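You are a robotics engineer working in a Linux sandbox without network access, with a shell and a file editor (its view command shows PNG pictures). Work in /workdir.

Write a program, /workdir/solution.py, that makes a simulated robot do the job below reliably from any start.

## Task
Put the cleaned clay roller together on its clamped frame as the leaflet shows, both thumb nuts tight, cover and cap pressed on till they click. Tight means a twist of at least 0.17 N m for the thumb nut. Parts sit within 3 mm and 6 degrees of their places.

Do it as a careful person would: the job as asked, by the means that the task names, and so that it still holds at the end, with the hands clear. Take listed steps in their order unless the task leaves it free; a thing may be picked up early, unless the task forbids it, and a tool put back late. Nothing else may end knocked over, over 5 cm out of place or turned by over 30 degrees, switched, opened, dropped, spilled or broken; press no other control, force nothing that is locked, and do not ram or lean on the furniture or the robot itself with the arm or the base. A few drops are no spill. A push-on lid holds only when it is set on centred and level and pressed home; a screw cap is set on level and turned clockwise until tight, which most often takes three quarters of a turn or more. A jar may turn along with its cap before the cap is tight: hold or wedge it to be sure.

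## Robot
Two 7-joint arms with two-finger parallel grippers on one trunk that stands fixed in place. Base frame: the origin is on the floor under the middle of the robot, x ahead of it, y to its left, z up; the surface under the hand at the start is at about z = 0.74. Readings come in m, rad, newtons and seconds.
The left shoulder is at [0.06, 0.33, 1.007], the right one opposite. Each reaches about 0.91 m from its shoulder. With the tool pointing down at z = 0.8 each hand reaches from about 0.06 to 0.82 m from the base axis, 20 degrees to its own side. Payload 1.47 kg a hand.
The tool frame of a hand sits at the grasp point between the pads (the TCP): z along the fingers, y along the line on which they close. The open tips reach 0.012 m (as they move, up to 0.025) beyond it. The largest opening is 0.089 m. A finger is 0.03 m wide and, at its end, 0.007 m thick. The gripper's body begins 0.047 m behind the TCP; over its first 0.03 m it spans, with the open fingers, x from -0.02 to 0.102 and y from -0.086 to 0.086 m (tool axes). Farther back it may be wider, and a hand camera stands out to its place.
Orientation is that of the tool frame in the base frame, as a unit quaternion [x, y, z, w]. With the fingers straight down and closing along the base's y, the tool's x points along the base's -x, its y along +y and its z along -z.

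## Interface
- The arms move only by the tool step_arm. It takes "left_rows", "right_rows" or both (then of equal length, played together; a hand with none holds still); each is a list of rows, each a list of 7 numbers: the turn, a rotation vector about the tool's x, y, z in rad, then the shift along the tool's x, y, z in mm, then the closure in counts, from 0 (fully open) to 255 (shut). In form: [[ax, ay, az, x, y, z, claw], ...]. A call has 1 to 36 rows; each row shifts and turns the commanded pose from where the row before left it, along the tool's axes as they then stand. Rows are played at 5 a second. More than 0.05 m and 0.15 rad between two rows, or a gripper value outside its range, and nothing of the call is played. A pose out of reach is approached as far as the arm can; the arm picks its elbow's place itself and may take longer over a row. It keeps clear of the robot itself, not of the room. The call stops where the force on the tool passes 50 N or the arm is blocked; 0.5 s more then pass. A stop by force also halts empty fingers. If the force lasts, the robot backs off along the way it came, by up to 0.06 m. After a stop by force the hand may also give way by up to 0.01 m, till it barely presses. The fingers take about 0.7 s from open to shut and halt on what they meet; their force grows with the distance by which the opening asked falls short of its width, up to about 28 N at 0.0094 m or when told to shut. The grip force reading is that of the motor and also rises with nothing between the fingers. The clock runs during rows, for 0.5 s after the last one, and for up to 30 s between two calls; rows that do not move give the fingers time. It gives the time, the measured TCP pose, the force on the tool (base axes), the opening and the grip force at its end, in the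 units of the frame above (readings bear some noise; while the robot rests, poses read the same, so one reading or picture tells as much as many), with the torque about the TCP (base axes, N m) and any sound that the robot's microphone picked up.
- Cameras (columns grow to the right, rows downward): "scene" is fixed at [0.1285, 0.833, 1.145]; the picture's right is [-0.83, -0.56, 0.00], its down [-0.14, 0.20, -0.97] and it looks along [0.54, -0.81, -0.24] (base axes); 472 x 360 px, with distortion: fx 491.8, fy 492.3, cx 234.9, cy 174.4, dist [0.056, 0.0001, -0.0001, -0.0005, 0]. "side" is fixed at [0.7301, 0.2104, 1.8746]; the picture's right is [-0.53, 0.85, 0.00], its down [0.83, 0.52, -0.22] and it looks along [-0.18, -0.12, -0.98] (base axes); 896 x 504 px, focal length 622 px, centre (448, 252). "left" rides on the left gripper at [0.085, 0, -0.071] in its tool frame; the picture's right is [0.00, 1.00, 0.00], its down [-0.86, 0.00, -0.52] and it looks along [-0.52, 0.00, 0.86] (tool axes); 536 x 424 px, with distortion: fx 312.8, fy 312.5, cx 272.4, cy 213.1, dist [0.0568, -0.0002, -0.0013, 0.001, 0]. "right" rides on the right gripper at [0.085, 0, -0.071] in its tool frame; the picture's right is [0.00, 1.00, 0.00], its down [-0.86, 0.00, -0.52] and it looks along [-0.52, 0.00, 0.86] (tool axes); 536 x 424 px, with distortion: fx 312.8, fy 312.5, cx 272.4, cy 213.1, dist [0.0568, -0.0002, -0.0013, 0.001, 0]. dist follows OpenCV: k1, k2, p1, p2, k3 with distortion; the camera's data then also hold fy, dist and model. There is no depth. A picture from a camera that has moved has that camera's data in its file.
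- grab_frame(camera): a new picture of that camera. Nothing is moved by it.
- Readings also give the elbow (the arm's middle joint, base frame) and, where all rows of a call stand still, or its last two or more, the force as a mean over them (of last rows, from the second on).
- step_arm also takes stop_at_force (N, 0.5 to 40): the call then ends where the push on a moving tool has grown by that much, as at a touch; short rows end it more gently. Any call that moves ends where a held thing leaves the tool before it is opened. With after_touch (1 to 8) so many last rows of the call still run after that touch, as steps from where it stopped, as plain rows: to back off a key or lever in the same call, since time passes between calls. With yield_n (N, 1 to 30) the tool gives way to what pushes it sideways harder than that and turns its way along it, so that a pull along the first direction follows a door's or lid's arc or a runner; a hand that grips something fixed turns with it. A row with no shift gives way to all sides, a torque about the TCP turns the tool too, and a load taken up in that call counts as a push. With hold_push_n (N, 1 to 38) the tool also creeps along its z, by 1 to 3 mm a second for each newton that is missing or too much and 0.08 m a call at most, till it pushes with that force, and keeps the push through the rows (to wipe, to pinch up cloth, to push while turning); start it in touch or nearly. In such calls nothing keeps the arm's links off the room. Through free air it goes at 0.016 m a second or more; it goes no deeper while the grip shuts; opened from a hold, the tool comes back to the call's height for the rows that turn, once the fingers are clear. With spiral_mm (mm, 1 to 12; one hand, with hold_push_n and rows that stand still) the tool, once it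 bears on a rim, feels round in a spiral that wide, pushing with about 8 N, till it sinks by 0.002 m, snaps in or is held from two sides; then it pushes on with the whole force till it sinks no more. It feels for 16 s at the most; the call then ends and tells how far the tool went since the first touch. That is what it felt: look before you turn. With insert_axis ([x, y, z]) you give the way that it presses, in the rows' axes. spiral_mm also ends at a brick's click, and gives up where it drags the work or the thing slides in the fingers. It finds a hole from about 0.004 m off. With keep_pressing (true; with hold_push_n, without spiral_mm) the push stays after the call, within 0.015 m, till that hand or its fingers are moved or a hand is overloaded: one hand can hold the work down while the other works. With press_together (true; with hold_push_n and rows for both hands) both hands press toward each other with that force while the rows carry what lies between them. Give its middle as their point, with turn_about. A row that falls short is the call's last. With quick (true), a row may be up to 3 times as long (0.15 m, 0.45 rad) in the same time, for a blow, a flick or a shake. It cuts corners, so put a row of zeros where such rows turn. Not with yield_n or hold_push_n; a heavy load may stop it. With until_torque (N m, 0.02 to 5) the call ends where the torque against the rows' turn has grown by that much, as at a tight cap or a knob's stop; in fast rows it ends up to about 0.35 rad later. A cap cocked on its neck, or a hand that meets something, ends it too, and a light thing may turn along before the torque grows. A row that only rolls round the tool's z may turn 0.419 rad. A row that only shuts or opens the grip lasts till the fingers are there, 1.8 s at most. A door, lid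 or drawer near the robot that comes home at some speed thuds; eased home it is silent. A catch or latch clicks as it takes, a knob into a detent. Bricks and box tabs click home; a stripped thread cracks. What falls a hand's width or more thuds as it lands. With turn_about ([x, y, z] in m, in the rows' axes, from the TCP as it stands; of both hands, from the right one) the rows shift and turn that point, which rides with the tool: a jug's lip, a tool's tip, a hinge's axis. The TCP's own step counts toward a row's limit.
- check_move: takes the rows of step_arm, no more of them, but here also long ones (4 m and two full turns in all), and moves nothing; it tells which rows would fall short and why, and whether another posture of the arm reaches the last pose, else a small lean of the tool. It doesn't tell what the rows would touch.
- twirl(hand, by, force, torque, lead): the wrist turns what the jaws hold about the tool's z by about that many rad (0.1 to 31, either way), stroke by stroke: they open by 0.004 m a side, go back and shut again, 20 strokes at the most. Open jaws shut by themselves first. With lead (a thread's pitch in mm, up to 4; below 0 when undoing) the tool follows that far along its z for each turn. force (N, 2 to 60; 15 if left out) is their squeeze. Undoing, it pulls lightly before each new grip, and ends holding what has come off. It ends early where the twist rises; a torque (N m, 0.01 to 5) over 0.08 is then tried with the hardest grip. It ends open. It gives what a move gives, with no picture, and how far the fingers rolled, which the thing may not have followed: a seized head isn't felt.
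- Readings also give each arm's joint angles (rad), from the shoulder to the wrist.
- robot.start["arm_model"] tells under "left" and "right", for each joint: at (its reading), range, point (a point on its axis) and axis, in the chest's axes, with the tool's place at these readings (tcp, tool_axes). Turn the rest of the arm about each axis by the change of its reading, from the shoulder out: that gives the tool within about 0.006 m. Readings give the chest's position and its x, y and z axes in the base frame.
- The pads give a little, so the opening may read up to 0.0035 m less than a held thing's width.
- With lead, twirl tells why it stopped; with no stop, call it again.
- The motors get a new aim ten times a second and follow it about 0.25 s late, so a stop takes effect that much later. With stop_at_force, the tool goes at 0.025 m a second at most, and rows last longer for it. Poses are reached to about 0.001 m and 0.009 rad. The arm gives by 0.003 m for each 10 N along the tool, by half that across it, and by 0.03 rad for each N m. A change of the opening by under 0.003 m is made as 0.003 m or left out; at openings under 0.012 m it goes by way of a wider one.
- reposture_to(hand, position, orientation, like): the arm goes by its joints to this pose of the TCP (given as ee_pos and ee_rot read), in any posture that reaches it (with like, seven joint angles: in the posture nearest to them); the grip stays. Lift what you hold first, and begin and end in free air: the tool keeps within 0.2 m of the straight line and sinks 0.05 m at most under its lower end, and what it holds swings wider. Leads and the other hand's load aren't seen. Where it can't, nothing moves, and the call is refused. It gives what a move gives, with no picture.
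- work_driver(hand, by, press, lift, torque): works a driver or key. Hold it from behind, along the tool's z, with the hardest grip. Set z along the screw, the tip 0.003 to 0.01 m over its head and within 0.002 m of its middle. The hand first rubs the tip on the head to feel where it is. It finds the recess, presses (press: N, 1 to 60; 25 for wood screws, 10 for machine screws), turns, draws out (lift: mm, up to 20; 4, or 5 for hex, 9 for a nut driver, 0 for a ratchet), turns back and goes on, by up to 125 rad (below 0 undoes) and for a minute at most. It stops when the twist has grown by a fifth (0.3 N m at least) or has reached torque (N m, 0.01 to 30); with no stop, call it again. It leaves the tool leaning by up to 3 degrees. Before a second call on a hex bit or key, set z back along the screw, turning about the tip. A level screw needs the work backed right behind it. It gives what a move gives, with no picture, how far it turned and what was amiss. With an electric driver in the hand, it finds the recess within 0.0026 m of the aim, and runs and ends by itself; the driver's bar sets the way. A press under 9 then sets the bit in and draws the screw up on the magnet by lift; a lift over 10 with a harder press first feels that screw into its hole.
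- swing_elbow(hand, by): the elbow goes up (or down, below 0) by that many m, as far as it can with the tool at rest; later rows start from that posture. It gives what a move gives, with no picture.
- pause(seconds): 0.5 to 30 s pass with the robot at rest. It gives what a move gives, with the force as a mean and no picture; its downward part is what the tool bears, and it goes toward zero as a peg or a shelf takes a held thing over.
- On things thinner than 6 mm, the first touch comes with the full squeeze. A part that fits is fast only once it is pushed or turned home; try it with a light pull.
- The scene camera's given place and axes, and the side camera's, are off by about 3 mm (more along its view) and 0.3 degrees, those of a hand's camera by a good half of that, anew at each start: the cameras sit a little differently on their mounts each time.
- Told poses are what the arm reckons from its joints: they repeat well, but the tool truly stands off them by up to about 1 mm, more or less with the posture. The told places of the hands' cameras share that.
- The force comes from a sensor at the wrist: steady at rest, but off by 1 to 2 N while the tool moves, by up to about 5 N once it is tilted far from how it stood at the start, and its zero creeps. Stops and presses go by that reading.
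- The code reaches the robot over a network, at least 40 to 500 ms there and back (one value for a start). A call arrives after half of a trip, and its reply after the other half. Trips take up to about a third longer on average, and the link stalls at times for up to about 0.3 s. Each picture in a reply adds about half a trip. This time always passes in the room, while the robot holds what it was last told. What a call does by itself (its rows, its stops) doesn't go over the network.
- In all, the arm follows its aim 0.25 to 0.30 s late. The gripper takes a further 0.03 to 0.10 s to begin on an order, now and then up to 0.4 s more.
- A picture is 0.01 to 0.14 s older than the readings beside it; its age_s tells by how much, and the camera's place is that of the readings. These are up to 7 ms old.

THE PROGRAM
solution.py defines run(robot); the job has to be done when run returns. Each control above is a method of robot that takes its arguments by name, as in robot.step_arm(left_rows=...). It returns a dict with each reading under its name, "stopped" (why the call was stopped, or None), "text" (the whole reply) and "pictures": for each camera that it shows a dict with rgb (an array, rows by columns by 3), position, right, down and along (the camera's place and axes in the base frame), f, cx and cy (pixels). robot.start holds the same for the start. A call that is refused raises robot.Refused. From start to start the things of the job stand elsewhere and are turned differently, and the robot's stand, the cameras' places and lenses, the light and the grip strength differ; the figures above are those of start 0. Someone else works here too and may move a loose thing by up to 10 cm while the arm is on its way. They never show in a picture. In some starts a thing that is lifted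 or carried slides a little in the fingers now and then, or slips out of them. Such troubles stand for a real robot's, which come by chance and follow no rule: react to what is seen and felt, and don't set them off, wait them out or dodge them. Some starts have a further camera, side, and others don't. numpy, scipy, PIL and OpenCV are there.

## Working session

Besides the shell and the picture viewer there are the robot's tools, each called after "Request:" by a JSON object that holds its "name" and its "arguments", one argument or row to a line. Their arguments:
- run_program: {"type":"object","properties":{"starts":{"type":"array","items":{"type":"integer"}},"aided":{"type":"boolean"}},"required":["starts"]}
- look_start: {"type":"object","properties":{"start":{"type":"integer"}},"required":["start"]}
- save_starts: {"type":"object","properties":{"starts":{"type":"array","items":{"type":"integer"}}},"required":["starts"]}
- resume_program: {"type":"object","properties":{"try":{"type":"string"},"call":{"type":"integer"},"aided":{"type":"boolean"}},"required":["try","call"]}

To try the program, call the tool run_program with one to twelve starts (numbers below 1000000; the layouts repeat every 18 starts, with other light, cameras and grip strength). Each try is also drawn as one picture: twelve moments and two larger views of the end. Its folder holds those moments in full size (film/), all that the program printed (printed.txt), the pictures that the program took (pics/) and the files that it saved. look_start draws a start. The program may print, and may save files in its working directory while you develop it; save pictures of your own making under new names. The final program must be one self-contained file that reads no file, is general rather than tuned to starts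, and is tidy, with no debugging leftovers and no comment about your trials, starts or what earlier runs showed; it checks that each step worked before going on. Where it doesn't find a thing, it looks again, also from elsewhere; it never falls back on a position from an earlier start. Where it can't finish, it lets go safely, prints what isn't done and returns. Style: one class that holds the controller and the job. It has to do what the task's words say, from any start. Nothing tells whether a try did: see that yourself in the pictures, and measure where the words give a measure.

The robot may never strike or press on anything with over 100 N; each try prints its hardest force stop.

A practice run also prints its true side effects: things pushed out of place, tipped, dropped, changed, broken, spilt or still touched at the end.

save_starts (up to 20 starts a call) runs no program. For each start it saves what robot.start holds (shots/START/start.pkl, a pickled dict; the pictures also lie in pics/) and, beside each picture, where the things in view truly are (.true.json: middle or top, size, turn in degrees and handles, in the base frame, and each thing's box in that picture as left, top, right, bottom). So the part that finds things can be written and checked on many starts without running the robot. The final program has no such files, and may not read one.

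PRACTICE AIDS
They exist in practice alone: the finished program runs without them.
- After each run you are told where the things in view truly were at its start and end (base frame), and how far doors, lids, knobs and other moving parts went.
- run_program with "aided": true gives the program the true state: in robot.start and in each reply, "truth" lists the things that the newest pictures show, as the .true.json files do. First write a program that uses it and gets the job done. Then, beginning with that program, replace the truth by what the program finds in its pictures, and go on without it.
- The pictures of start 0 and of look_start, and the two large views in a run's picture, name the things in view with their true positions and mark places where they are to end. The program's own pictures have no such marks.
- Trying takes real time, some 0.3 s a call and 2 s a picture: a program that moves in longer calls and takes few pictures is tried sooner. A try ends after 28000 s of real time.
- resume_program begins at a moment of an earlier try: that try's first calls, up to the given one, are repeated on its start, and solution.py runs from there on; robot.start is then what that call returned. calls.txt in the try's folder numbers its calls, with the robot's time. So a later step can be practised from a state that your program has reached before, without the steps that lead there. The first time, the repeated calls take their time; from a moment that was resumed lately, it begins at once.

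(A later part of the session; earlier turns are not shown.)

```bash
cd /workdir; cat src/m_move.py src/n_look.py
```

```text
# ---------------------------------------------------------------- the robot at work

class Setback(Exception):
    """A step didn't work out as planned."""


class RollerAssembly:
    """Moves the two arms, keeps track of the things on the table, and does the job.

    A thing is 'lost' until a picture shows it, and then 'seen'. After a surprise it is 'doubtful' until
    a look from several sides makes its pose 'certain'. Then it is 'held', and in the end 'fixed'."""

    def __init__(self, robot):
        self.robot = robot
        self.readings, self.clicks = dict(robot.start), 0
        self.things = [Record(model=model, pose=None, state='lost', seats=[], decoys=[], fast=False, hunts=0)
                       for model in (FRAME, BOARD, *(step.model for step in LEAFLET))]
        self.frame, self.board = self.things[:2]
        self.frames = {}  # the frame's pose as each arm sees it
        self.clutter, self.bare = np.zeros((0, 3)), np.zeros(MAP_SHAPE, np.uint8)
        self.sockets = []  # the holes that the rollers stood in, in the axes of the parts board
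        self.mishaps = []  # hands and poses of the tool that led to trouble in the present step
        self.claws = dict.fromkeys(HANDS, 0)
        self.loads = dict.fromkeys(HANDS)
        self.mounts = dict.fromkeys(HANDS, CAMERA_MOUNT)
        self.greys = dict.fromkeys(HANDS, np.array([0.0, 0.0, 5.0]))
        self.shoulders, self.wrist_senses, self.camera_offsets, self.rests = {}, {}, {}, {}
        for hand, side in zip(HANDS, (1, -1)):
            arm = robot.start['arm_model'][hand]
            self.shoulders[hand] = 1000 * np.add(robot.start['chest position'], arm['point'][1])
            self.wrist_senses[hand] = np.sign(np.dot(arm['axis'][6], arm['tool_axes'][2]))
            self.camera_offsets[hand] = (told_camera(robot.start['pictures'][hand])
                                         - self.tool(hand) @ CAMERA_MOUNT)[:3, 3]
            self.rests[hand] = tool_at(self.shoulders[hand], np.array([430, side * 620, 1060]), -Z, 0)

    # ------------------------------------------------------------ readings and moves

    def call(self, control, **arguments):
        reply = getattr(self.robot, control)(**arguments)
        self.readings.update(reply)
        self.clicks += 'snap' in reply['text']
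        return reply

    def tool(self, hand):
        pose = shift(*1000 * np.array(self.readings[hand + '_ee_pos']))
        pose[:3, :3] = Rotation.from_quat(self.readings[hand + '_ee_rot']).as_matrix()
        return pose

    def opening(self, hand):
        return 1000 * self.readings[hand + '_opening']

    def mishap(self, hand, tool, reason):
        """Notes a pose for later plans to keep away from, and gives the setback to raise."""
        self.mishaps.append((hand, tool))
        return Setback(reason)

    def play(self, hand, poses, **options):
        """Leads the tool through these poses; the reply tells whether it was stopped."""
        rows = rows_along([self.tool(hand), *poses], self.claws[hand])
        for first in range(0, len(rows), 36):
            reply = self.call('step_arm', **{hand + '_rows': rows[first:first + 36]}, **options)
            if reply['stopped']:
                break
        return reply

    def glide(self, hand, goal, stride=25.0, **options):
        return self.play(hand, straight(self.tool(hand), goal, stride) + [goal] * 2, **options)

    def settle(self, hand, goal, tolerance=0.45):
        """Goes to a pose nearby, as exactly as the joints allow."""
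        for _ in range(4):
            error = inverse(goal) @ self.tool(hand)
            if np.linalg.norm(error[:3, 3] * (1, 1, 0.6)) < tolerance and angle_between(error, np.eye(4)) < 0.3:
                return
            if self.glide(hand, goal)['stopped']:
                raise self.mishap(hand, goal, 'the hand was stopped')
            tolerance += 0.1

    def rise(self, hand, by):
        return self.glide(hand, shift(z=by) @ self.tool(hand), stride=10)

    def lower(self, hand, height, force=7.0):
        """Goes slowly down to that height or to a touch, and gives the way that is left."""
        tool = self.tool(hand)
        self.glide(hand, shift(z=height - tool[2, 3]) @ tool, stride=5, stop_at_force=force)
        return self.tool(hand)[2, 3] - height

    def push(self, hand, force, poses=None, **options):
        """Presses straight down with that force, standing still or going through these poses."""
        tool = self.tool(hand)
        return self.play(hand, poses or [tool] * 10, hold_push_n=force,
                         insert_axis=[*map(float, -tool[2, :3])], **options)

    def set_opening(self, hand, opening):
        self.claws[hand] = int(np.clip(round((OPEN - opening) / 0.35), 0, 255))
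        return self.call('step_arm', **{hand + '_rows': [[0] * 6 + [self.claws[hand]]]})

    def ready_fingers(self, hand, opening):
        """Sets the opening of the empty hand, after rising as far as it takes to have room for that."""
        tool, cloud = self.tool(hand), self.obstacles(detail='coarse')
        lift = next((z for z in range(0, 200, 15) if hand_room(shift(z=z) @ tool, opening, cloud, 3) is not None), 0)
        if lift:
            self.rise(hand, lift)
        self.set_opening(hand, opening)

    def in_reach(self, hand, poses):
        """Asks the robot whether the arm can follow these poses from its present posture."""
        picked = np.unique(np.linspace(0, len(poses) - 1, 36).round().astype(int))
        rows = rows_along([self.tool(hand), *(poses[k] for k in picked)], self.claws[hand])
        return 'fall short' not in self.robot.check_move(**{hand + '_rows': rows})['text']

    # ------------------------------------------------------------ paths

    def obstacles(self, *without, detail='cloud'):
        """Surface points of all that stands on the table."""
        points = np.concatenate([self.clutter] + [apply(pose, getattr(model, detail))
                                                  for model, pose in self.others(*without)])
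        return points[points[:, 2] > TABLE + 1.5]

    def passable(self, hand, tool, cloud):
        """Whether the arm and its load have room to spare at this pose of the tool."""
        shoulder, load = self.shoulders[hand], self.loads[hand]
        if np.linalg.norm(wrist_of(shoulder, tool)[0] - shoulder) > ARM_LENGTH - 4:
            return False
        if load:
            pose, model = tool @ inverse(load.grasp), load.model
            gaps = box_gaps(np.array([[model.low, model.high]]), apply(inverse(pose), cloud))
            if gaps.min(initial=apply(pose, model.coarse)[:, 2].min() - TABLE) < 14:
                return False
        return hand_room(tool, self.opening(hand), cloud, 7.5) is not None and arm_room(shoulder, tool, cloud) > 12

    def routes(self, hand, goal):
        """Clear ways to the goal, the lowest first: straight up, across in a bow, and straight down."""
        shoulder, start = self.shoulders[hand], self.tool(hand)
        joint = self.wrist_senses[hand] * np.degrees(self.readings[hand + '_joint angles'][6])
        cloud = self.obstacles(detail='coarse')
        ends = [[lifted for lifted in (shift(z=z) @ pose for z in (0, 15, 35, 70, 110, 150, 190, 240, 300))
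                 if self.passable(hand, lifted, cloud)] for pose in (start, goal)]
        choices = itertools.product(*ends, (0, 50, 110, 180), (0, 0.2, 0.4))
        for a, b, rise, draw in sorted(choices, key=lambda c: c[0][2, 3] + c[1][2, 3] + 1.5 * c[2] + 400 * c[3]):
            twists = joint + wrapped(wrist_of(shoulder, a)[1] - joint), wrist_of(shoulder, b)[1]

            def across(share):
                position = a[:3, 3] + share * (b[:3, 3] - a[:3, 3])
                position += np.sin(np.pi * share) * (rise * Z + draw * (shoulder - position) * (1, 1, 0))
                axis = unit(a[:3, 2] + share * (b[:3, 2] - a[:3, 2]))
                return tool_at(shoulder, position, axis, np.interp(share, (0, 1), twists))

            count = int((distance(a, b) + 2 * rise + 900 * draw + 2 * abs(twists[1] - twists[0])) / 14) + 3
            shares = sorted(np.linspace(0, 1, count)[1:-1], key=lambda share: (share * 61.8) % 1)
            if all(self.passable(hand, across(share), cloud) for share in shares):
                yield ((straight(start, a) if distance(start, a) else []) + eased(across)
                       + (straight(b, goal) if distance(b, goal) else []))

    def travel(self, hand, goal, then=()):
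        """Goes to the goal round the obstacles, in a posture that also reaches the poses after it."""
        other = HANDS[hand == 'left']
        if goal is not self.rests[hand] and not self.loads[other]:
            self.withdraw(other)
        for remedy in (None, self.raise_elbow, self.start_afresh):
            if remedy:
                remedy(hand)
            for poses in itertools.islice(self.routes(hand, goal), 3):
                if self.in_reach(hand, [*poses, *then]):
                    if self.play(hand, poses + [goal] * 2)['stopped'] or distance(self.tool(hand), goal) > 12:
                        raise self.mishap(hand, goal, 'the arm was stopped on its way')
                    return
        raise self.mishap(hand, goal, 'no way leads there')

    def withdraw(self, hand):
        if distance(self.tool(hand), self.rests[hand]) > 20:
            self.travel(hand, self.rests[hand])
            if abs(self.readings[hand + '_joint angles'][2]) > 0.7:
                self.start_afresh(hand)

    def raise_elbow(self, hand):
        with contextlib.suppress(self.robot.Refused):
            self.call('swing_elbow', hand=hand, by=0.2)

    def start_afresh(self, hand):
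        """Takes the arm to its resting place and into a plain posture, far from its joints' ends."""
        rest = self.rests[hand]
        if distance(self.tool(hand), rest) > 20:
            poses = next(self.routes(hand, rest), [])
            while len(poses) > 1 and not self.in_reach(hand, poses):
                poses = poses[:int(0.8 * len(poses))]
            self.play(hand, poses or [self.tool(hand)])
            self.glide(hand, shift(z=max(rest[2, 3] - self.tool(hand)[2, 3], 0)) @ self.tool(hand))
        with contextlib.suppress(self.robot.Refused):
            self.call('reposture_to', hand=hand, position=list(rest[:3, 3] / 1000),
                      orientation=list(Rotation.from_matrix(rest[:3, :3]).as_quat()),
                      like=[-0.65, 0.0, 0.0, 1.7, 0.0, 1.4, 0.0])

    # ------------------------------------------------------------ looking

    def snap(self, hand):
        picture = self.robot.grab_frame(camera=hand)['pictures'][hand]
        tool = shift(*-self.camera_offsets[hand]) @ told_camera(picture) @ inverse(CAMERA_MOUNT)
        return self.develop(hand, make_shot(picture, tool, self.opening(hand)))

    def develop(self, hand, shot):
        """Gives a picture its camera's true pose, and the shade that the table has in it."""
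        shot.hand, shot.pose = hand, shot.tool @ self.mounts[hand]
        shot.grey = commonest_shade(shades_of(sample(shot.rgb, pixel_grid(shot, 6))), self.greys[hand])
        return shot

    def overview(self, x, y):
        """A picture from high above this spot, or as near to it as an arm gets."""
        hand = HANDS[int(y < 0)]
        shoulder, camera = self.shoulders[hand], downward(90 if hand == 'left' else -90) @ turn(Z, 90)
        tool = shift(max(x, 400), y, TABLE + 370) @ camera @ inverse(CAMERA_MOUNT)
        while np.linalg.norm(wrist_of(shoulder, tool)[0] - shoulder) > ARM_LENGTH - 15:
            tool = shift(*10 * unit((shoulder - tool[:3, 3]) * (1, 1, 0))) @ tool
        self.travel(hand, tool)
        return self.snap(hand)

    def tune_camera(self, hand, shots):
        self.mounts[hand] = calibrate(shots)
        middle = map_points(TABLE)[57:200:2, 200:400:2].reshape(-1, 3)
        shades = np.concatenate([shades_of(sample(shot.rgb, project(shot, middle[in_view(shot, middle)])))
                                 for shot in shots])
        self.greys[hand] = commonest_shade(shades, np.median(shades, 0))
        for shot in shots:
            self.develop(hand, shot)

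    def others(self, *without):
        """Model and pose of all else whose place is known."""
        return [(thing.model, thing.pose) for thing in self.things
                if thing not in without and thing.state not in ('held', 'lost')]

    def vacant(self, slots, thing):
        """The poses of those slots of the parts board that no other thing stands in."""
        poses = [self.board.pose @ slot for slot in slots if self.board.state != 'lost']
        return [pose for pose in poses if all(np.hypot(*(pose - other)[:2, 3]) > 8 for _, other in self.others(thing))]

    def recognise(self, thing, shots):
        """Looks for a thing in these pictures: in its slots, upright, and then in any stance.
        Gives the best (credit, pose), which is taken for the thing if it is likely."""
        model, others = thing.model, self.others(thing)
        slots = self.vacant([turn(Z, yaw) @ shift(*slot) for slot in SLOTS.get(model, ()) for yaw in (0, 180)], thing)
        best = 0.0, None
        for stances in (None, model.stances[:1], model.stances[1:]):
            found = ([examine(model, slot, shots, others, 0) for slot in slots + thing.seats] if stances is None
                     else locate(model, shots, others, stances))
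            best = best_of([best, *((score - 0.13 * self.doubts(thing, pose), pose) for score, pose in found)])
            if best[0] > LIKELY:
                thing.pose, thing.state = best[1], 'seen'
                break
        return best

    @staticmethod
    def doubts(thing, pose):
        """How often a closer look has failed to find the thing at this pose."""
        return sum(np.linalg.norm(apply(pose, thing.model.centre) - decoy) < 12 for decoy in thing.decoys)

    @staticmethod
    def give_up_on(part, reason):
        """Notes that what was taken for the part may be something else, and gives the setback to raise."""
        part.state = 'lost'
        part.decoys.append(apply(part.pose, part.model.centre))
        return Setback(reason)

    def follow_board(self, shots):
        """Sees whether the parts board has been moved, along with all that stands on it."""
        board, before = self.board, self.board.pose
        riders = {thing: thing.state for thing in self.things
                  if thing.model in SLOTS and thing.state not in ('held', 'lost') and before is not None
                  and inside(BOARD.solids, apply(inverse(before), thing.pose[:3, 3] - 2 * Z))}
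        for thing in riders:
            thing.state = 'lost'
        if self.recognise(board, shots)[0] > LIKELY and before is not None:
            board.pose = min(board.pose, board.pose @ turn(Z, 180), key=lambda pose: angle_between(pose, before))
        for thing, state in riders.items():
            thing.pose, thing.state = board.pose @ inverse(before) @ thing.pose, state

    def viewpoints(self, hand, thing):
        """The poses of the tool from which a thing can be seen closely, each with its line of sight and its merit."""
        model, cloud = thing.model, self.obstacles(detail='coarse')
        others = neighbours(model, thing.pose, self.others(thing))
        points = apply(thing.pose, thinned(model.coarse, model.radius / 2))
        for yaw, pitch, farther in itertools.product(range(0, 360, 30), (0, 20, 35, -50), (1, 1.5)):
            sight = apply(downward(yaw, pitch), SIGHT)
            eye = apply(thing.pose, model.centre) - farther * (115 + 1.5 * model.radius) * sight
            tool = shift(*eye) @ downward(yaw, pitch) @ shift(*-CAMERA_MOUNT[:3, 3])
            cost = strain(self.shoulders[hand], tool)
            if cost < np.inf and self.passable(hand, tool, cloud):
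                hidden = np.mean(np.any([hidden_by(*other, eye, points) for other in others], 0))
                merit = 1.3 - hidden - 0.1 * cost - 0.4 * farther + 0.1 * sight[2] ** 2
                yield Record(hand=hand, tool=tool, sight=sight, merit=merit)

    def look_around(self, thing):
        """Close pictures of a thing from three sides, by the hand that gets the better views."""
        views = max((list(self.viewpoints(hand, thing)) for hand in HANDS),
                    key=lambda views: sum(max(view.merit, 0.01) ** 2 for view in views))
        shots = []
        for _ in range(min(len(views), 6)):
            view = max(views, key=lambda view: view.merit)
            views.remove(view)
            for other in views:
                other.merit -= np.exp(-np.sum((other.sight - view.sight) ** 2) / 0.3)
            with contextlib.suppress(Setback):
                self.travel(view.hand, view.tool)
                shots.append(self.snap(view.hand))
            if len(shots) == 3:
                break
        return shots or [self.overview(*thing.pose[:2, 3])]

    def scrutinise(self, part):
        """Makes certain how a part lies, by a close look from several sides."""
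        model = part.model
        if model in SLOTS and self.board.state != 'lost' and distance(part.pose, self.board.pose) < 150:
            self.follow_board([self.overview(*part.pose[:2, 3])])
        score, pose = make_out(model, part.pose, part.seats, self.look_around(part), self.others(part))
        if score < CLEAR - 0.02 * part.hunts:
            raise self.give_up_on(part, 'a closer look does not show it')
        part.pose, part.state = pose, 'certain' if apart(model, pose, part.pose) < 30 + model.radius else 'doubtful'

    def vantages(self, thing):
        """Sets of pictures: of where a thing was last, then of all the table, and into the frame's corners."""
        spots = LOOKOUTS
        if thing.pose is not None:
            last = thing.pose[:2, 3]
            spots = [last, last + (0, 70), *sorted(spots, key=lambda spot: np.linalg.norm(spot - last))]
        shots = []
        for count, spot in enumerate(spots):
            with contextlib.suppress(Setback):
                shots = [*shots[-1:], self.overview(*spot)]
                yield shots
                if count == 3 and thing.seats:
                    yield self.look_around(self.frame)

    def search(self, thing):
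        """Looks for a thing anew. If no picture shows it clearly, a part is taken to be where it is likeliest."""
        best = 0.0, None
        for shots in self.vantages(thing):
            if thing.model in SLOTS:
                self.follow_board(shots)
            best = best_of([best, self.recognise(thing, shots)])
            if best[0] > LIKELY:
                break
        else:
            thing.hunts += 1
            if best[0] < DOUBTFUL / 2 or not thing.model.bands:
                thing.decoys.clear()
                raise Setback(f'the {thing.model.name} is nowhere to be seen')
        thing.pose, thing.state = best[1], 'doubtful' if thing.model.bands else 'seen'

    def survey(self):
        """Looks the table over, and finds the frame, the parts and what stands in the way."""
        for hand in HANDS:
            self.start_afresh(hand)
        shots = [self.overview(*spot) for spot in SURVEY]
        for hand in HANDS:
            self.tune_camera(hand, [shot for shot in shots if shot.hand == hand])
        self.take_stock(shots)
        for thing in self.things:
            if thing.state == 'lost':
                with contextlib.suppress(Setback):
                    self.search(thing)
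        self.sockets = [inverse(self.board.pose) @ shift(*pose[:3, 3]) for model, pose in self.others()
                        if model in ROLLERS and lean(pose) < 10 and self.board.state != 'lost']

    def take_stock(self, shots):
        if self.recognise(self.frame, shots)[0] <= LIKELY:
            self.search(self.frame)
        self.frame.state = 'fixed'
        for hand in HANDS:
            self.frames[hand] = fit(FRAME, self.frame.pose, [shot for shot in shots if shot.hand == hand],
                                    (2, 2, 1, 0.1, 0.1, 0.5))[0]
        table, paper, wood = material_maps(shots, TABLE + 2, ('table', 'paper', 'wood'))
        scene = make_shot(self.robot.start['pictures']['scene'], shift(z=-1000), OPEN)
        scene.pose = told_camera(self.robot.start['pictures']['scene'])
        self.things.append(Record(model=SHEET, pose=leaflet_pose(paper - table, self.frame.pose, [*shots, scene]),
                                  state='fixed'))
        for thing in sorted(self.things, key=lambda thing: -thing.model.radius):
            if thing.state == 'lost':
                self.recognise(thing, shots)
        known = cv2.dilate(np.uint8(height_map(self.others()) > 2), np.ones((7, 7)))
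        self.bare = cv2.medianBlur(np.uint8(table > 0.55) | known, 5)
        inland = cv2.morphologyEx(self.bare, cv2.MORPH_CLOSE, np.ones((41, 41)))
        wooden = map_points(TABLE)[cv2.medianBlur(np.uint8(wood > 0.6), 3) * inland > known]
        self.clutter = np.concatenate([wooden + z * Z for z in (4, 8, 12)])
```

```bash
cd /workdir; cat src/o_plan.py src/p_handle.py
```

```text
    # ------------------------------------------------------------ planning

    def station(self, model, pose, cloud, step=None):
        """A place to take or put a part, or its seat in that step, with the cost of each hold (columns) for
        either hand. A cost is rough, and blind to the cloud, until it is worked out, which also settles the grasp."""
        ways, shoulders = holds(model), [self.shoulders[hand] for hand in HANDS]
        lift, openings = (step.entry + 20, ways.widths + SNUG) if step else (HOVER, ways.widths + SLACK)
        nearby = functools.cache(lambda: cloud[np.linalg.norm(cloud[:, :2] - pose[:2, 3], axis=1) < 330])

        def arm_costs(tools):
            costs = np.array([np.maximum(strain(shoulder, tools), strain(shoulder, shift(z=lift) @ tools))
                              for shoulder in shoulders]) + tilt_cost(tools)
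            for hand, tool in self.mishaps:
                if np.hypot(*(tool - pose)[:2, 3]) < 90:
                    costs[HANDS.index(hand)] += EASY * np.exp(-2 * np.sum((tools - tool)[:, :3, :3] ** 2, (1, 2)))
            return costs

        def work_out(hold):
            costs = arm_costs(tools[hold]) + own[hold]
            for tool, column in zip(tools[hold], costs.T):
                gaps = hand_room(tool, openings[hold], nearby(), 1.2) if column.min() < np.inf else None
                if gaps is None or hand_room(tool, ways.widths[hold], nearby(), 0.8) is None:
                    column += np.inf
                else:
                    column += [crowding(gaps) if arm_room(shoulder, tool, nearby()) > 15 else np.inf
                               for shoulder in shoulders]
            station.costs[:, hold], station.grasps[hold] = costs.min(1), ways.grasps[hold, costs.argmin(1)]

        tools = pose @ ways.grasps
        own, rough = ways.costs[:, None] / 2 + swing_cost(model, tools), np.full((2, *tools.shape[:2]), np.inf)
        for opening in set(openings):
            chosen = ((openings == opening) & (ways.skews <= (step.skew if step else 360)))[:, None]
            chosen = chosen & (tilt_cost(tools) < np.inf)
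            rough[:, chosen] = arm_costs(tools[chosen]) + crowding(table_room(tools[chosen], opening)) + 0.3
        station = Record(pose=pose, costs=(rough + own).min(2), grasps={}, work_out=work_out, toll=0, ahead=0)
        station.rest = station
        return station

    def free_spots(self, part):
        """A few roomy spots on the bare table, near the middle."""
        free = np.uint8(self.bare & (height_map(self.others(part)) < 1))
        room = MAP_CELL * cv2.distanceTransform(free, cv2.DIST_L2, 3) - part.model.radius
        points = map_points(0).reshape(-1, 3)[room.ravel() > 15]
        merits = np.minimum(room[room > 15], 70) - 0.15 * np.linalg.norm(points - MIDDLE, axis=1)
        spots = []
        while len(points) and len(spots) < 3:
            spots.append(points[np.argmax(merits)])
            apart = np.linalg.norm(points - spots[-1], axis=1) > 130
            points, merits = points[apart], merits[apart]
        return spots

    def stopovers(self, part, cloud):
        """Stations that leave the part no further from upright, in levels by their stance: on the bare table,
        and for a fallen roller in the holes of the parts board."""
        model, tilt, levels = part.model, lean(part.pose), {}
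        roll = roll_of(part.pose) if model.symmetry == 90 else 0

        @functools.cache
        def station(spot, yaw, stance):
            return self.station(model, shift(*spot) @ turn(Z, yaw) @ resting(model, np.add(stance, (0, roll))), cloud)

        for spot, (toll, down, rest) in itertools.product(map(tuple, self.free_spots(part)), set_downs(model)):
            if down[0] < tilt + (-30 if toll else 25):
                for yaw in range(0, 360 if down[0] else model.symmetry or 1, 45):
                    stop = station(spot, yaw, down)
                    stop.rest, stop.toll = station(spot, yaw, rest), REGRASP + toll
                    levels.setdefault(rest[0], []).append(stop)
        if model in ROLLERS and tilt > 20:
            for socket, yaw in itertools.product(self.vacant(self.sockets, part), range(0, 90, 15)):
                levels.setdefault(0, []).append(self.station(model, socket @ turn(Z, yaw), cloud))
                levels[0][-1].toll = REGRASP
        return [levels[key] for key in sorted(levels)]

    def plan(self, part, step, direct=True):
        """The first leg of the part's cheapest way to its seat, by stopovers if need be. None if there is no way."""
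        model, cloud, pose = part.model, self.obstacles(part), self.frame.pose @ step.seat
        if model in ROLLERS and lean(part.pose) > 45:  # a fallen roller goes in as it has rolled
            pose = pose @ turn(Z, 15 * round(roll_of(part.pose) / 15) - heading(step.seat))
        start, seat = self.station(model, part.pose, cloud), self.station(model, pose, cloud, step)
        levels = [] if direct and best_leg(start, seat).cost < EASY else self.stopovers(part, cloud)
        while True:
            link(start, levels, seat, direct)
            if start.ahead == np.inf:
                return None
            route = [start]
            while route[-1] is not seat:
                route.append(route[-1].following)
            legs = [best_leg(stop.rest, stop.following) for stop in route[:-1]]
            if sum(leg.cost + stop.toll for leg, stop in zip(legs, route)) < start.ahead + 0.5:
                break
        side, hold, target = legs[0].side, legs[0].hold, route[1]
        grasp = start.grasps[hold][side]
        return Record(hand=HANDS[side], width=holds(model).widths[hold], grasp=grasp, cost=start.ahead,
                      target=target.pose @ target.grasps[hold][side] @ inverse(grasp), rest=target.rest.pose,
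                      final=target is seat, route=route)

    def fingertip(self, part, spot, ways):
        """The best hand and pose to set the shut fingers on that spot of a part, and the best of the
        (cost, shift) ways to move them from there."""
        cloud, options = self.obstacles(part), []
        cloud = cloud[np.linalg.norm(cloud[:, :2] - spot[:2], axis=1) < 330]
        for yaw, pitch in itertools.product(range(0, 360, 15), (0, 20, -20, 40, -40)):
            tool = shift(*spot) @ downward(yaw, pitch) @ shift(-11 * np.sign(pitch), 0, -tip_reach(0))
            for cost, way in ways:
                tools = [shift(*share * way) @ tool for share in (0, 0.5, 1)]
                gaps = [hand_room(pose, 0, cloud, 1.5) for pose in tools]
                if all(gap is not None for gap in gaps):
                    cost += abs(pitch) / 20 + crowding(np.min(gaps, 0))
                    options += [(cost + max(strain(shoulder, pose) for pose in (*tools, shift(z=30) @ tool)),
                                 hand, tool, way)
                                for hand, shoulder in self.shoulders.items() if arm_room(shoulder, tool, cloud) > 15]
        cost, *best = min(options, key=lambda option: option[0], default=[np.inf])
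        if cost == np.inf:
            raise self.give_up_on(part, 'it is out of reach')
        return best

    def ways_out(self, part):
        """A few (cost, shift) ways to slide a part to where it has more room."""
        points = apply(part.pose, part.model.coarse)
        cloud = self.obstacles(part, detail='coarse')
        cloud = cropped(cloud, points.min(0) + (-110, -110, 4), points.max(0) + 110)
        ways = []
        for way in 35 * np.c_[ring(12), np.zeros(12)]:
            gaps = [np.linalg.norm(points[:, None, :2] + share * way[:2] - cloud[:, :2], axis=2).min(initial=70)
                    for share in (0, 0.3, 0.6, 1)]
            inward = unit((MIDDLE - points.mean(0)) * (1, 1, 0)) @ way
            ways.append((2 * max(min(gaps[0], 6) - min(gaps), 0) - gaps[-1] / 5 - inward / 35, way))
        return sorted(ways, key=lambda pair: pair[0])[:3]

    def gets_walled_in(self, part, step):
        """Whether the part will be hard to reach once the steps before its own are done."""
        clouds = [self.obstacles(part), *(apply(self.frame.pose @ earlier.seat, earlier.model.cloud)
                                          for earlier in LEAFLET[:LEAFLET.index(step)])]
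        now, later = (self.station(part.model, part.pose, cloud) for cloud in (clouds[0], np.concatenate(clouds)))
        return best_leg(later, later).cost > best_leg(now, now).cost + 2 * EASY

    # ------------------------------------------------------------ handling

    def recheck(self, part, shots):
        """Settles a part's pose from close by; a part that has moved or gone calls for a new plan."""
        model, others, expected, certain = part.model, self.others(part), part.pose, part.state == 'certain'
        if certain:
            pose = fit(model, expected, shots, (1, 1, 0.3, 0.5, 0.5, 0.5), others=others)[0]
            score = weigh(model, pose, shots[-1:], others)
        else:
            score, pose = best_of(examine(model, expected, shots[-1:], others, reach) for reach in (0, 5))
            pose = examine(model, pose, shots, others, 0)[1]
        area = apply(expected, model.centre), 110 + model.radius
        found = locate(model, shots[-1:], others, model.stances, area) if score < SURE else []
        rivals = [(merit, place) for merit, place in found
                  if merit > max(score + 0.15, LIKELY) and apart(model, place, expected) > 12 * certain]
        if rivals or score < DOUBTFUL and not certain:
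            part.pose, part.state = best_of(rivals)[1] if rivals else expected, 'doubtful'
            raise Setback('it is not where it was seen')
        if score > DOUBTFUL:
            part.pose = pose
        if apart(model, part.pose, expected) > 8 or angle_between(part.pose, expected) > 14:
            part.state = 'doubtful' if lean(part.pose) > 20 and not certain else part.state
            raise Setback('it lies otherwise than planned')

    def pick(self, part, leg):
        hand, model = leg.hand, part.model
        self.ready_fingers(hand, leg.width + SLACK)
        goal = part.pose @ leg.grasp
        hover = max(HOVER, apply(part.pose, model.cloud)[:, 2].max() + 40 - goal[2, 3])
        self.travel(hand, shift(z=hover) @ goal, then=[goal])
        shots = [self.snap(hand)]
        self.recheck(part, shots)
        self.glide(hand, shift(z=25) @ part.pose @ leg.grasp, stride=10, stop_at_force=7)
        shots.append(self.snap(hand))
        self.recheck(part, shots)
        goal, part.state, part.fast = part.pose @ leg.grasp, 'doubtful', False
        self.settle(hand, shift(z=22) @ goal)
        if self.lower(hand, goal[2, 3]) > 2:
            raise self.mishap(hand, goal, 'the fingers met something beside it')
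        self.settle(hand, goal, 0.6)
        offset = apply(inverse(self.tool(hand)), goal[:3, 3]) * (1, 0, 1)
        self.set_opening(hand, 0)
        if not -4 < self.opening(hand) - leg.width < 2:
            self.set_opening(hand, leg.width + SLACK)
            raise self.mishap(hand, goal, 'the fingers missed it')
        part.grasp, part.width, part.state = leg.grasp @ shift(*-offset), self.opening(hand), 'held'
        self.loads[hand] = part
        self.inspect_load(hand, carried=False)
        part.first_grasp = part.grasp
        self.rise(hand, 40)

    def holding(self, hand):
        return bool(self.loads[hand]) and self.claws[hand] > 250 and self.opening(hand) > 3

    def inspect_load(self, hand, carried=True):
        """Sees how the part sits in the fingers, and gives the picture. As long as it stands, its height
        is known; once it has been carried, it can only have slid up or down, or have swung."""
        part = self.loads[hand]
        shifted = abs(self.opening(hand) - part.width) > 2
        if shifted:
            self.call('pause', seconds=1)
        if not self.holding(hand):
            raise Setback('it has slipped out')
        model, shot = part.model, self.snap(hand)
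        pose, pivot, across = shot.tool @ inverse(part.grasp), part.grasp[:3, 3], shot.tool[:3, 1]
        level = unit(np.cross(across, Z))
        axes = np.c_[level, across, np.cross(level, across)]
        turns = (0.3, 1.2, 0.3) + 3 * bool(model.symmetry) * np.abs(pose[:3, 2] @ axes)
        spread = (0.3, 0.3, 1.5, *turns) if carried else (1.5, 0.5, 0.3, *turns)
        starts = [shift(z=-drop) @ pose for drop in (0, 15, 30)[:carried + 2 * shifted]]
        if carried and model.weight and lean(part.pose) > 45:
            starts += [nudged(pose, np.r_[0 * Z, swing * across], shot.tool[:3, 3]) for swing in (-45, -25, 25, 45)]
        starts = [polish(model, start, [shot], (1, 0, 10, 0, 14, 0), axes=axes, pivot=pivot) for start in starts]
        if model is GEAR:
            starts += [pose @ turn(Z, yaw) for yaw in (-14, -7, 7, 14)]
        fits = [fit(model, start, [shot], spread, axes=axes, pivot=pivot) for start in (pose, *starts)]
        pose = max(fits, key=lambda pair: pair[1] + 0.08 * (pair is fits[0]))[0]
        part.grasp, part.width = inverse(pose) @ shot.tool, self.opening(hand)
        return shot

    def carry(self, hand, pose, height):
        """Takes the load to that height over a pose, making up for any slide, and gives a picture from there."""
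        part = self.loads[hand]
        for attempt in range(3):
            if abs(self.opening(hand) - part.width) > 2:
                self.inspect_load(hand)
            try:
                self.travel(hand, shift(z=height) @ pose @ part.grasp, then=[pose @ part.grasp])
            except Setback:
                if attempt == 2:
                    raise
            shot = self.inspect_load(hand)
            if distance(self.tool(hand), shift(z=height) @ pose @ part.grasp) < 15:
                return shot
        raise Setback('it keeps sliding')

    def release(self, hand):
        """Opens the fingers clear of the part's widest place near them, as far as there is room, and draws back."""
        part, tool, cloud = self.loads[hand], self.tool(hand), self.obstacles()
        near = cropped(apply(inverse(part.grasp), part.model.cloud), (-16, -25, -60),
                       (16, 25, tip_reach(part.width) + 3))
        wide = max(2 * np.abs(near[:, 1]).max(initial=0) + 7, part.width + SLACK + 1)
        self.set_opening(hand, next((opening for opening in np.arange(wide, part.width + SNUG, -1.5)
                                     if hand_room(tool, opening, cloud, 1) is not None), part.width + SNUG))
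        part.pose, part.state, self.loads[hand] = tool @ inverse(part.grasp), 'doubtful', None
        self.rise(hand, 35)

    def set_down(self, hand, pose):
        part = self.loads[hand]
        self.carry(hand, pose, 45)
        goal = pose @ part.grasp
        self.settle(hand, shift(z=22) @ goal)
        if self.lower(hand, goal[2, 3] - 3, force=4) > 9:
            self.push(hand, 10, [self.tool(hand)] * 3, spiral_mm=6)
            self.lower(hand, goal[2, 3] - 3, force=4)
        self.release(hand)
        part.pose = pose

    def touch(self, part, spot, ways=((0, np.zeros(3)),)):
        """Sets the shut fingers on that spot of a part. Gives the hand, and the best of these ways to go on."""
        hand, tool, way = self.fingertip(part, spot, ways)
        self.ready_fingers(hand, 0)
        self.travel(hand, shift(z=35) @ tool, then=[tool, shift(*way) @ tool])
        self.settle(hand, shift(z=12) @ tool)
        if not 1 < self.lower(hand, tool[2, 3] - 9, force=4) < 15:
            raise Setback('the fingers did not come down on it')
        return hand, way

    def drag_out(self, part):
        """Slides a low part that can't be held where it lies toward the open, under the fingertips."""
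        points, part.state = apply(part.pose, part.model.cloud), 'doubtful'
        if np.ptp(points[:, 2]) > 45:
            raise self.give_up_on(part, 'it is out of reach')
        top = points[points[:, 2] > points[:, 2].max() - 1.5]
        hand, way = self.touch(part, top.mean(0), self.ways_out(part))
        self.glide(hand, shift(*way) @ self.tool(hand), stride=5, stop_at_force=12)
        self.rise(hand, 35)
        part.pose = shift(*0.7 * way) @ part.pose

    def free_hands(self):
        """Puts back what the hands hold, or notes that it has been lost."""
        for hand, part in self.loads.items():
            if self.holding(hand):
                with contextlib.suppress(Setback, self.robot.Refused):
                    self.set_down(hand, part.pose)
            if self.loads[hand]:
                if self.holding(hand):
                    self.lower(hand, TABLE)
                self.release(hand)
                part.state = 'lost'

    # ------------------------------------------------------------ fitting

    def slide_in(self, hand, step, seat):
        """Lowers the part onto its seat, feeling for the way where it catches. Tells whether it got there,
        which takes a touch at the right height, with or without the slide that the part was seen to make."""
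        part = self.loads[hand]
        self.settle(hand, shift(z=step.entry + 4) @ seat @ part.grasp)
        low, high = sorted((seat @ grasp)[2, 3] + UNSCREWED * (step.fixing == 'thread')
                           for grasp in (part.grasp, part.first_grasp))
        for attempt in range(5):
            if attempt % 2:
                self.push(hand, 12, [self.tool(hand)] * 3, spiral_mm=3 + attempt // 2)
            elif attempt and step.model.symmetry and step.model is not PLATE:
                tool, axis = self.tool(hand), (self.tool(hand) @ inverse(part.grasp))[:3, 3]
                swing = 12 * attempt if step.model is not COVER else 4
                self.push(hand, 6, [nudged(tool, np.r_[0, 0, 0, 0, 0, swing * np.sin(phase)], axis)
                                    for phase in np.linspace(0, 2 * np.pi, 36)])
            if not self.holding(hand):
                break
            left = self.lower(hand, low - 8)
            if self.tool(hand)[2, 3] < high + 2.3:
                return left > 3
        return False

    def screw_tight(self, hand):
        """Turns the nut down until it is tight; one that binds on its way is taken off again."""
        self.push(hand, 6)
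        rolled = 0.0
        for _ in range(6):
            text = self.call('twirl', hand=hand, by=31, force=20, torque=0.24, lead=1.25)['text']
            rolled += float(re.search(r'rolled: (\S+)', text)[1])
            if 'torque asked for' in text:
                break
        else:
            return False
        if rolled < THREAD_TURNS:
            for _ in range(int(rolled / 15) + 2):
                self.call('twirl', hand=hand, by=-31, force=40, torque=0.6, lead=-1.25)
                if self.opening(hand) < self.loads[hand].width + 3:
                    self.inspect_load(hand)
                    raise Setback('it binds on the thread')
        return rolled >= THREAD_TURNS

    def click_home(self, hand, clicks):
        """Presses ever harder, and tells whether the click was heard."""
        for force in (16, 24, 32):
            if self.clicks == clicks:
                self.push(hand, force)
        self.rise(hand, 4)
        return self.clicks > clicks

    def is_seated(self, hand, part, step, seat):
        """Looks whether the part sits where it belongs."""
        model, shot = part.model, self.snap(hand)
        others = neighbours(model, seat, self.others(part))
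        spread = (1, 1, 0.7, 1, 1, 3 if model.symmetry else 0)
        fits = [fit(model, shift(z=z) @ seat, [shot], spread, others=others) for z in (0, 4, 8, step.entry)]
        part.pose, support = max(fits, key=lambda pair: pair[1] + 0.06 * (pair is fits[0]))
        return at_seat(model, part.pose, seat) and credit(model, part.pose, [shot], support, others) > 0.2

    def install(self, part, step, leg):
        """Takes the held part to its seat, makes it fast, lets go and checks it."""
        hand, place, clicks = leg.hand, inverse(self.frame.pose) @ leg.target, self.clicks
        for _ in range(3):
            shot = self.carry(hand, self.frames[hand] @ place, step.entry + 22)
            seat = fit(FRAME, self.frames[hand], [shot], (1, 1, 0.3, 0.1, 0.1, 0.15),
                       others=[*self.others(self.frame), (part.model, shot.tool @ inverse(part.grasp))])[0] @ place
            if self.slide_in(hand, step, seat):
                break
        else:
            raise self.mishap(hand, seat @ part.grasp, 'it does not go in')
        if step.fixing == 'push':
            self.push(hand, 10)
        part.fast = (self.click_home(hand, clicks) if step.fixing == 'click'
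                     else self.screw_tight(hand) if step.fixing == 'thread' else True)
        self.release(hand)
        seated = self.is_seated(hand, part, step, seat)
        if step.fixing == 'click' and not part.fast and distance(part.pose, seat) < 6:
            spot = apply(part.pose, (0, 7 * (part.model is COVER), part.model.high[2]))
            part.fast = self.click_home(self.touch(part, spot)[0], clicks)
        if not part.fast or not seated and step.fixing not in ('click', 'thread'):
            raise Setback('it does not seem to be home')
        part.pose, part.state = self.frame.pose @ place, 'fixed'
```

```bash
cd /workdir; cat src/q_job.py; cat dev_base.py dev_log.py; cat mk_mo.py; cat sm.sh lg.sh
```

```text
    # ------------------------------------------------------------ the job

    def spare(self, step):
        """The parts for this step that aren't fitted yet."""
        return [thing for thing in self.things if thing.model is step.model and thing.state != 'fixed']

    def take_on(self, part, step, direct):
        """Does what comes next for a part: finds it, looks closer, frees it, or takes it one leg further."""
        if part.state == 'lost':
            self.search(part)
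        if part.state == 'doubtful':
            self.scrutinise(part)
            if direct and (part.fast or not step.fixing) and at_seat(part.model, part.pose, part.seats[0]):
                part.state = 'fixed'
            return
        leg = self.plan(part, step, direct)
        if leg:
            self.pick(part, leg)
            if leg.final:
                self.install(part, step, leg)
            else:
                self.set_down(leg.hand, leg.target)
                part.pose, part.state = leg.rest, 'seen' if lean(leg.target) < 5 else 'doubtful'
        elif part.state == 'certain':
            self.drag_out(part)
        else:
            part.state = 'doubtful'

    def advance(self, part, step, direct=True):
        try:
            self.take_on(part, step, direct)
        except (Setback, self.robot.Refused) as trouble:
            print(f'The {step.model.name} needs another try: {trouble}.')
            self.free_hands()

    def fetch_early(self):
        """Brings forward the parts that the growing roller would wall in."""
        for step in LEAFLET:
            for part in self.spare(step):
                for _ in range(10):
                    if part.pose is None or not self.gets_walled_in(part, step):
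                        break
                    self.advance(part, step, direct=False)

    def accomplish(self, step):
        seat, self.mishaps = self.frame.pose @ step.seat, []
        part = min(self.spare(step), key=lambda thing: np.inf if thing.pose is None else distance(thing.pose, seat))
        part.seats = [seat]
        for _ in range(40):
            self.advance(part, step)
            if part.state == 'fixed':
                return
            if part.hunts > 2 and part.state == 'lost':
                break
        raise Setback(f'the {step.model.name} could not be fitted')

    def work(self):
        done = 0
        try:
            self.survey()
            self.fetch_early()
            for step in LEAFLET:
                self.accomplish(step)
                done += 1
            print('The clay roller is put together.')
        except (Setback, self.robot.Refused) as trouble:
            print(f'Stopped: {trouble}. Not fitted:', ', '.join(step.model.name for step in LEAFLET[done:]))
        for hand in HANDS:
            with contextlib.suppress(Setback, self.robot.Refused):
                self.withdraw(hand)


def run(robot):
    RollerAssembly(robot).work()
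import pickle,time,traceback
np.set_printoptions(precision=2,suppress=True,linewidth=200)
LOG=open('log.txt','w')
def log(*a): print(*a,file=LOG); LOG.flush()
class Spy:
    def __init__(s,robot): s._r=robot; s.out=[]; s.n=0; s.tag=''; s.st=dict(robot.start); s.truth=robot.start.get('truth')
    def __getattr__(s,name):
        f=getattr(s._r,name)
        if name in('start','Refused'): return f
        def g(**k):
            s.n+=1
            try: o=f(**k)
            except s._r.Refused as e: log(f'#{s.n}',name,'REFUSED',e); raise
            if o.get('truth'): s.truth=o['truth']
            if name=='grab_frame':
                c=k['camera']; p=dict(o['pictures'][c]); p.update(hand=c,tag=s.tag,st={a:v for a,v in s.st.items() if a not in('pictures','text','truth','arm_model')},truth=o.get('truth')); s.out.append(p); log(f'#{s.n} snap',len(s.out)-1,c,s.tag)
            elif name=='check_move':
                if 'short' in o['text']: log(f'#{s.n} check',o['text'])
            else:
                s.st.update(o); hs=[k['hand']] if 'hand' in k else [h for h in HANDS if h+'_rows' in k]
                args={a:(len(b) if a.endswith('rows') else np.round(b,2).tolist() if isinstance(b,(list,float)) else b) for a,b in k.items() if a not in('hand','position','orientation','like')}
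                extra=[l for l in o['text'].split('\n') if not l.startswith(('left_','right_','chest','clock','left joints','right joints'))]
                for h in hs: log(f'#{s.n}',name if name!='step_arm' else '',' '.join(f'{a}={b}' for a,b in args.items()),f"t={o['clock']}",np.array(o[h+'_ee_pos'])*1000,'F',o[h+'_ft_force'],'T',o[h+'_wrist_torque'],'w',round(o[h+'_opening']*1000,1),*(['q',np.degrees(o[h+'_joint angles']).round().astype(int).tolist()] if args.get(h+'_rows',99)>12 and len(args)==1 or name!='step_arm' else []),*(['|',*extra] if extra else []))
            return o
        return g
    def save(s): pickle.dump(s.out,open('shots.pkl','wb'))
NAMES={'roller bush':BUSH,'long roller':LONG_ROLLER,'short roller':SHORT_ROLLER,'spacer tube':TUBE,'roller side plate':PLATE,'thumb nut':NUT,'roller gear':GEAR,'gear cover':COVER,'roller hand crank':CRANK,'shaft cap':CAP,'roller parts board':BOARD}
def true_pose(t):
    m=NAMES[t['name']]; T=shift(*np.array(t['centre'])*1000)@turn(Z,t['yaw'])
    if m is BOARD or not t['tilt']: T[2,3]=t['foot_top_z'][0]*1000; return T@shift(-m.centre[0],0,0)
    return T@shift(*-m.centre)
def in_frame(job,pose):
    T=inverse(job.frame.pose)@pose; return f'{T[:3,3]} yaw {heading(T):.1f} lean {lean(T):.1f}'
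def tell_truth(job,model):
    for t in job.robot.truth or []:
        if NAMES.get(t['name']) is model: log('   TRUE',t['name'],in_frame(job,true_pose(t)),'tilt',t['tilt'])
def _wrap_fn(name,show):
    f=globals()[name]
    def g(*a,**k):
        r=f(*a,**k)
        if _DEPTH[0] and _DEPTH[0][-1] in _SHOW.get(name,()): log('     ',name,show(a,k,r))
        return r
    globals()[name]=g
_DEPTH=[[]]; _SHOW={'examine':('recheck',),'fit':('inspect_load','is_seated','install'),'weigh':('scrutinise','recheck')}
def _rel(a,k,r):
    ax=k.get('axes',np.eye(3)); pv=k.get('pivot'); pv=a[0].centre if pv is None else pv
    d=(apply(r[0],pv)-apply(a[1],pv))@ax; w=np.degrees(Rotation.from_matrix(r[0][:3,:3]@a[1][:3,:3].T).as_rotvec())@ax
    return f'{a[0].name} {r[1]:.2f} d{d} w{w}'
_wrap_fn('examine',lambda a,k,r:f'{r[0]:.2f} {apply(r[1],a[0].centre)} yaw {heading(r[1]):.0f} lean {lean(r[1]):.0f}')
_wrap_fn('weigh',lambda a,k,r:f'{r:.2f} {apply(a[1],a[0].centre)} yaw {heading(a[1]):.0f} lean {lean(a[1]):.0f}')
_wrap_fn('fit',_rel)
def _truth_of(job,model,pose):
    c=[t for t in job.robot.truth or [] if NAMES.get(t['name']) is model]
    if not c: return 'no truth'
    t=min(c,key=lambda t:np.linalg.norm(np.array(t['centre'])*1000-apply(pose,model.centre)))
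    e=apply(pose,model.centre)-np.array(t['centre'])*1000
    return f"ERR {e} yaw {wrapped(heading(pose)-t['yaw'],model.symmetry or 360) if model.symmetry else 0:.1f} lean {lean(pose):.1f} true tilt {t['tilt']} foot {t['foot_top_z'][0]*1000-740:.0f}"
DROPS=globals().get('DROPS',0.0)
STOP_MIN=globals().get('STOP_MIN',600)
class Abort(Exception): pass
class Dev(RollerAssembly):
    drop_in=None
    def __init__(self,robot):
        super().__init__(robot); self.t0=time.time()
        self.seed=[int(abs(robot.start['right_ee_pos'][1])*1e4),int(robot.start['pictures']['left']['f']*100)]; rng=np.random.default_rng(self.seed)
        self.long=DROPS and rng.random()<LONG_SHARE
        if DROPS and not self.long and rng.random()<0.5:
            for k in (2,3): a=15*int(rng.integers(-3,4)); LEAFLET[k].seat=LEAFLET[k].seat@turn(Z,a); log('YAW',k,a)
        log('MODE long',self.long)
    def search(self,thing):
        if DROPS and thing.hunts>=2: raise Abort('hunts')
        super().search(thing)
    def advance(self,*a,**k):
        if time.time()-self.t0>STOP_MIN*60: raise Abort('time')
        super().advance(*a,**k)
    def accomplish(self,step):
        k=LEAFLET.index(step); rng=self.rng=np.random.default_rng([k,*self.seed])
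        if self.long and k>6: raise Abort('long mode done')
        self.drop_in=bool(rng.random()<DROPS*(1.3*(2<=k<=6) if self.long else 0.4 if k<2 else k>6))
        super().accomplish(step)
    def play(self,hand,poses,**options):
        if self.drop_in and self.loads[hand] and _DEPTH[0][-1]=='carry' and len(poses)>8 and not options:
            self.drop_in=False; k=int(self.rng.integers(1,min(len(poses)-3,19)))
            rows=rows_along([self.tool(hand),*poses[:k+3]],255)
            for r in rows[k:]: r[6]=int(max((OPEN-self.loads[hand].width-16)/0.35,0))
            log('  INJECT drop at',poses[k][:3,3]); reply=dict(self.call('step_arm',**{hand+'_rows':rows})); self.call('pause',seconds=0.6); self.set_opening(hand,0)
            reply['stopped']='dropped'; return reply
        return super().play(hand,poses,**options)
def _wrap(name,before=None,after=None):
    f=getattr(Dev,name)
    def g(self,*a,**k):
        _DEPTH[0].append(name); t0=time.time()
        if before: before(self,*a,**k)
        try: r=f(self,*a,**k)
        except Setback as e: log('  !!',name,e); raise
        finally: _DEPTH[0].pop()
        if after: after(self,r,time.time()-t0,*a,**k)
        return r
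    setattr(Dev,name,g)
def _state(s):
    return dict(things=[(t.model.name,t.pose,t.state) for t in s.things],clutter=s.clutter,bare=s.bare,greys=dict(s.greys),mounts=dict(s.mounts),frames=dict(s.frames))
_STATES=[]
def _tag(s,part,step,direct=True):
    s.robot.tag=step.model.name; log('=====',LEAFLET.index(step),step.model.name,part.state,'t',s.readings['clock'],'adv',len(_STATES),time.strftime('%H:%M'))
    d=_state(s); d.update(part=s.things.index(part),step=LEAFLET.index(step),shot=len(s.robot.out),bare=None if _STATES else s.bare); _STATES.append(d)
_wrap('advance',_tag); _wrap('carry')
_wrap('plan',after=lambda s,r,dt,part,*a,**k:log('  plan',r.hand,f'{r.cost:.1f}','final' if r.final else f'stop {r.target[:3,3]} lean {[round(lean(q.pose)) for q in r.route[1:-1]]}','w',r.width,'tilt',[round(180-lean(q@r.grasp)) for q in (part.pose,r.target)],'yaw',[round(heading(q@r.grasp)) for q in (part.pose,r.target)],'tip',apply(r.grasp,(0,0,tip_reach(r.width))).round(1),f'{dt:.0f}s') if r else log('  !! plan none'))
_wrap('recheck',after=lambda s,r,dt,part,shot:log('  recheck',_truth_of(s,part.model,part.pose)))
_wrap('scrutinise',after=lambda s,r,dt,part:log('  scrutiny',part.model.name,part.state,apply(part.pose,part.model.centre),_truth_of(s,part.model,part.pose),f'{dt:.0f}s'))
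def _load(s,r,dt,hand,**k): p=s.loads[hand]; log('  inhand',_truth_of(s,p.model,r.tool@inverse(p.grasp)))
_wrap('inspect_load',after=_load); _wrap('pick'); _wrap('drag_out'); _wrap('screw_tight')
_wrap('touch',after=lambda s,r,dt,*a,**k:log('  touch',r,'tilt',180-lean(s.tool(r[0]))))
_wrap('install'); _wrap('search',after=lambda s,r,dt,t:log('  found',t.model.name,t.pose[:3,3],_truth_of(s,t.model,t.pose),f'{dt:.0f}s'))
_wrap('lower',after=lambda s,r,dt,*a,**k:log(f'  lower left {r:.1f}'))
_wrap('is_seated',after=lambda s,r,dt,hand,part,step,seat:log('  seated',r,(inverse(seat)@part.pose)[:3,3],in_frame(s,part.pose),_truth_of(s,part.model,part.pose)))
_wrap('survey',after=lambda s,r,dt:log('survey',f'{dt:.0f}s',[(t.model.name,t.state if t.pose is None else t.pose[:3,3].round().tolist()) for t in s.things],len(s.clutter)))
def run(robot):
    job=Dev(Spy(robot))
    try: job.work()
    except Abort as e: log('ABORT',e); print('ABORT',e)
    except Exception: log(traceback.format_exc()); print(traceback.format_exc()[-400:])
    job.robot.save(); pickle.dump(_STATES,open('states.pkl','wb'))
# mk_mo.py K: all hypotheses of make_out for every stored scrutiny with the part truly in view
import t_scr,re,glob
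from t_scr import *
import dev
out=[]; n=0; LAST=[]
_b=dev.best_of
def spy(s):
    s=list(s); LAST[:]=s; return _b(s)
dev.best_of=spy
for run in sorted(os.path.basename(r) for r in glob.glob('runs/01[6-9]_*')):
    if not os.path.exists(f'runs/{run}/states.pkl'): continue
    L=open(f'runs/{run}/log.txt').read(); seen={}
    for adv,txt in re.findall(r' adv (\d+)(.*?)(?======|\Z)',L,re.S):
        m=re.search(r'scrutiny [a-z ]+\[([^]]*)\] ERR \[([^]]*)\]',txt)
        if not m or np.linalg.norm(np.array(m[2].split(),float))>25: continue
        adv=int(adv); c=case(run,adv); M=c.model
        if M in ROLLERS: continue
        key=(M.name,tuple(np.round(np.array(m[1].split(),float)/6)))
        if key in seen: continue
        seen[key]=1; n+=1
        if n%2!=int(sys.argv[1]): continue
        S=shots_of(run,c.idx[-3:],c.st); sc,P=make_out(M,c.after,[c.seat],S,c.others); H=list(LAST)
        t=min(truths(S[-1],M),key=lambda t:np.linalg.norm(np.array(t['centre'])*1000-apply(P,M.centre)),default=None)
        if t is None: continue
        hs=[]
        for s_,p in H:
            near=neighbours(M,p,c.others); E=[in_sight(facing_edges,M,p,s,near) for s in S]
            hs.append((s_,p,sum(np.where(e[3],1,.5).sum() for e in E)))
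        out.append(dict(run=run,adv=adv,model=M.name,truth=t,hyps=hs,idx=c.idx[-3:])); pickle.dump(out,open(f'mo{sys.argv[1]}.pkl','wb'))
#!/bin/bash
# one line per run: setbacks and insertion trouble
for r in runs/$1_*; do python3 - $r <<'P'
import sys,re
L=open(sys.argv[1]+'/log.txt').read().split('\n'); out=[]; cur=''
for l in L:
    if l.startswith('====='): cur=l.split()[1]
    elif '!!' in l and ' install ' not in l or '!! install' in l and not (out and out[-1].endswith(l.split('install ')[1][-18:])): out.append(cur+':'+l.split(None,2)[2][-18:])
    elif 'spiral_mm' in l: out.append(cur+':spiral')
    elif 'hold_push_n=6' in l and '_rows=36' in l: out.append(cur+':wiggle')
    elif 'thud' in l: out.append(cur+':THUD')
    elif 'seated False' in l: out.append(cur+':unseated')
    elif 'Traceback' in l: out.append('CRASH')
    if 'passed' in l or 'blocked' in l: out.append(cur+':FORCE')
print(sys.argv[1][5:],f'last={cur}',*out)
P
done
#!/bin/bash
# compact log view: lg.sh run [from-pattern] [lines]
sed -n "/${2:-.}/,\$p" runs/$1/log.txt | grep -v -E " snap |^#[0-9]+  (left|right)_rows=[0-9]+ t=[^|]*$" | sed -E 's/insert_axis=\[[^]]*\] //; s/stopped in row [0-9]+ \((left|right) hand\): //; s/the force on the tool changed by as much as was asked/TOUCH/; s/; the commanded pose[^|]*//; s/(left|right)_rows=/r/; s/stop_at_force/saf/; s/ T \[[^]]*\]//; s/  +/ /g' | cut -c1-260 | head -${3:-60}
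```

```bash
cd /workdir; ls runs | tail -30; grep -n -E "^#(27[5-9]|28[0-9]|29[0-9]) |=====|plan" runs/019_53/log.txt | sed -n '/#275/,/#299/p' | cut -c1-420
```

```text
015_start7
016_start0
016_start1
016_start10
016_start17
016_start2
016_start3
016_start4
016_start5
017_start1
017_start3
017_start5
018_start0
018_start10
018_start114
018_start116
018_start117
018_start119
018_start120
018_start2
019_start37
019_start39
019_start40
019_start41
019_start43
019_start49
019_start50
019_start51
019_start52
019_start53grep: runs/019_53/log.txt: No such file or directory
```

```bash
cd /workdir; ls runs/019_start53; grep -n -E "^#(27[5-9]|28[0-9]|29[0-9]) |=====|plan|!!" runs/019_start53/log.txt | sed -n '/#275/,/#299/p' | cut -c1-460
```

```text
calls.txt
film
film.png
log.txt
pics
printed.txt
shots.pkl
solution.py
states.pkl
```

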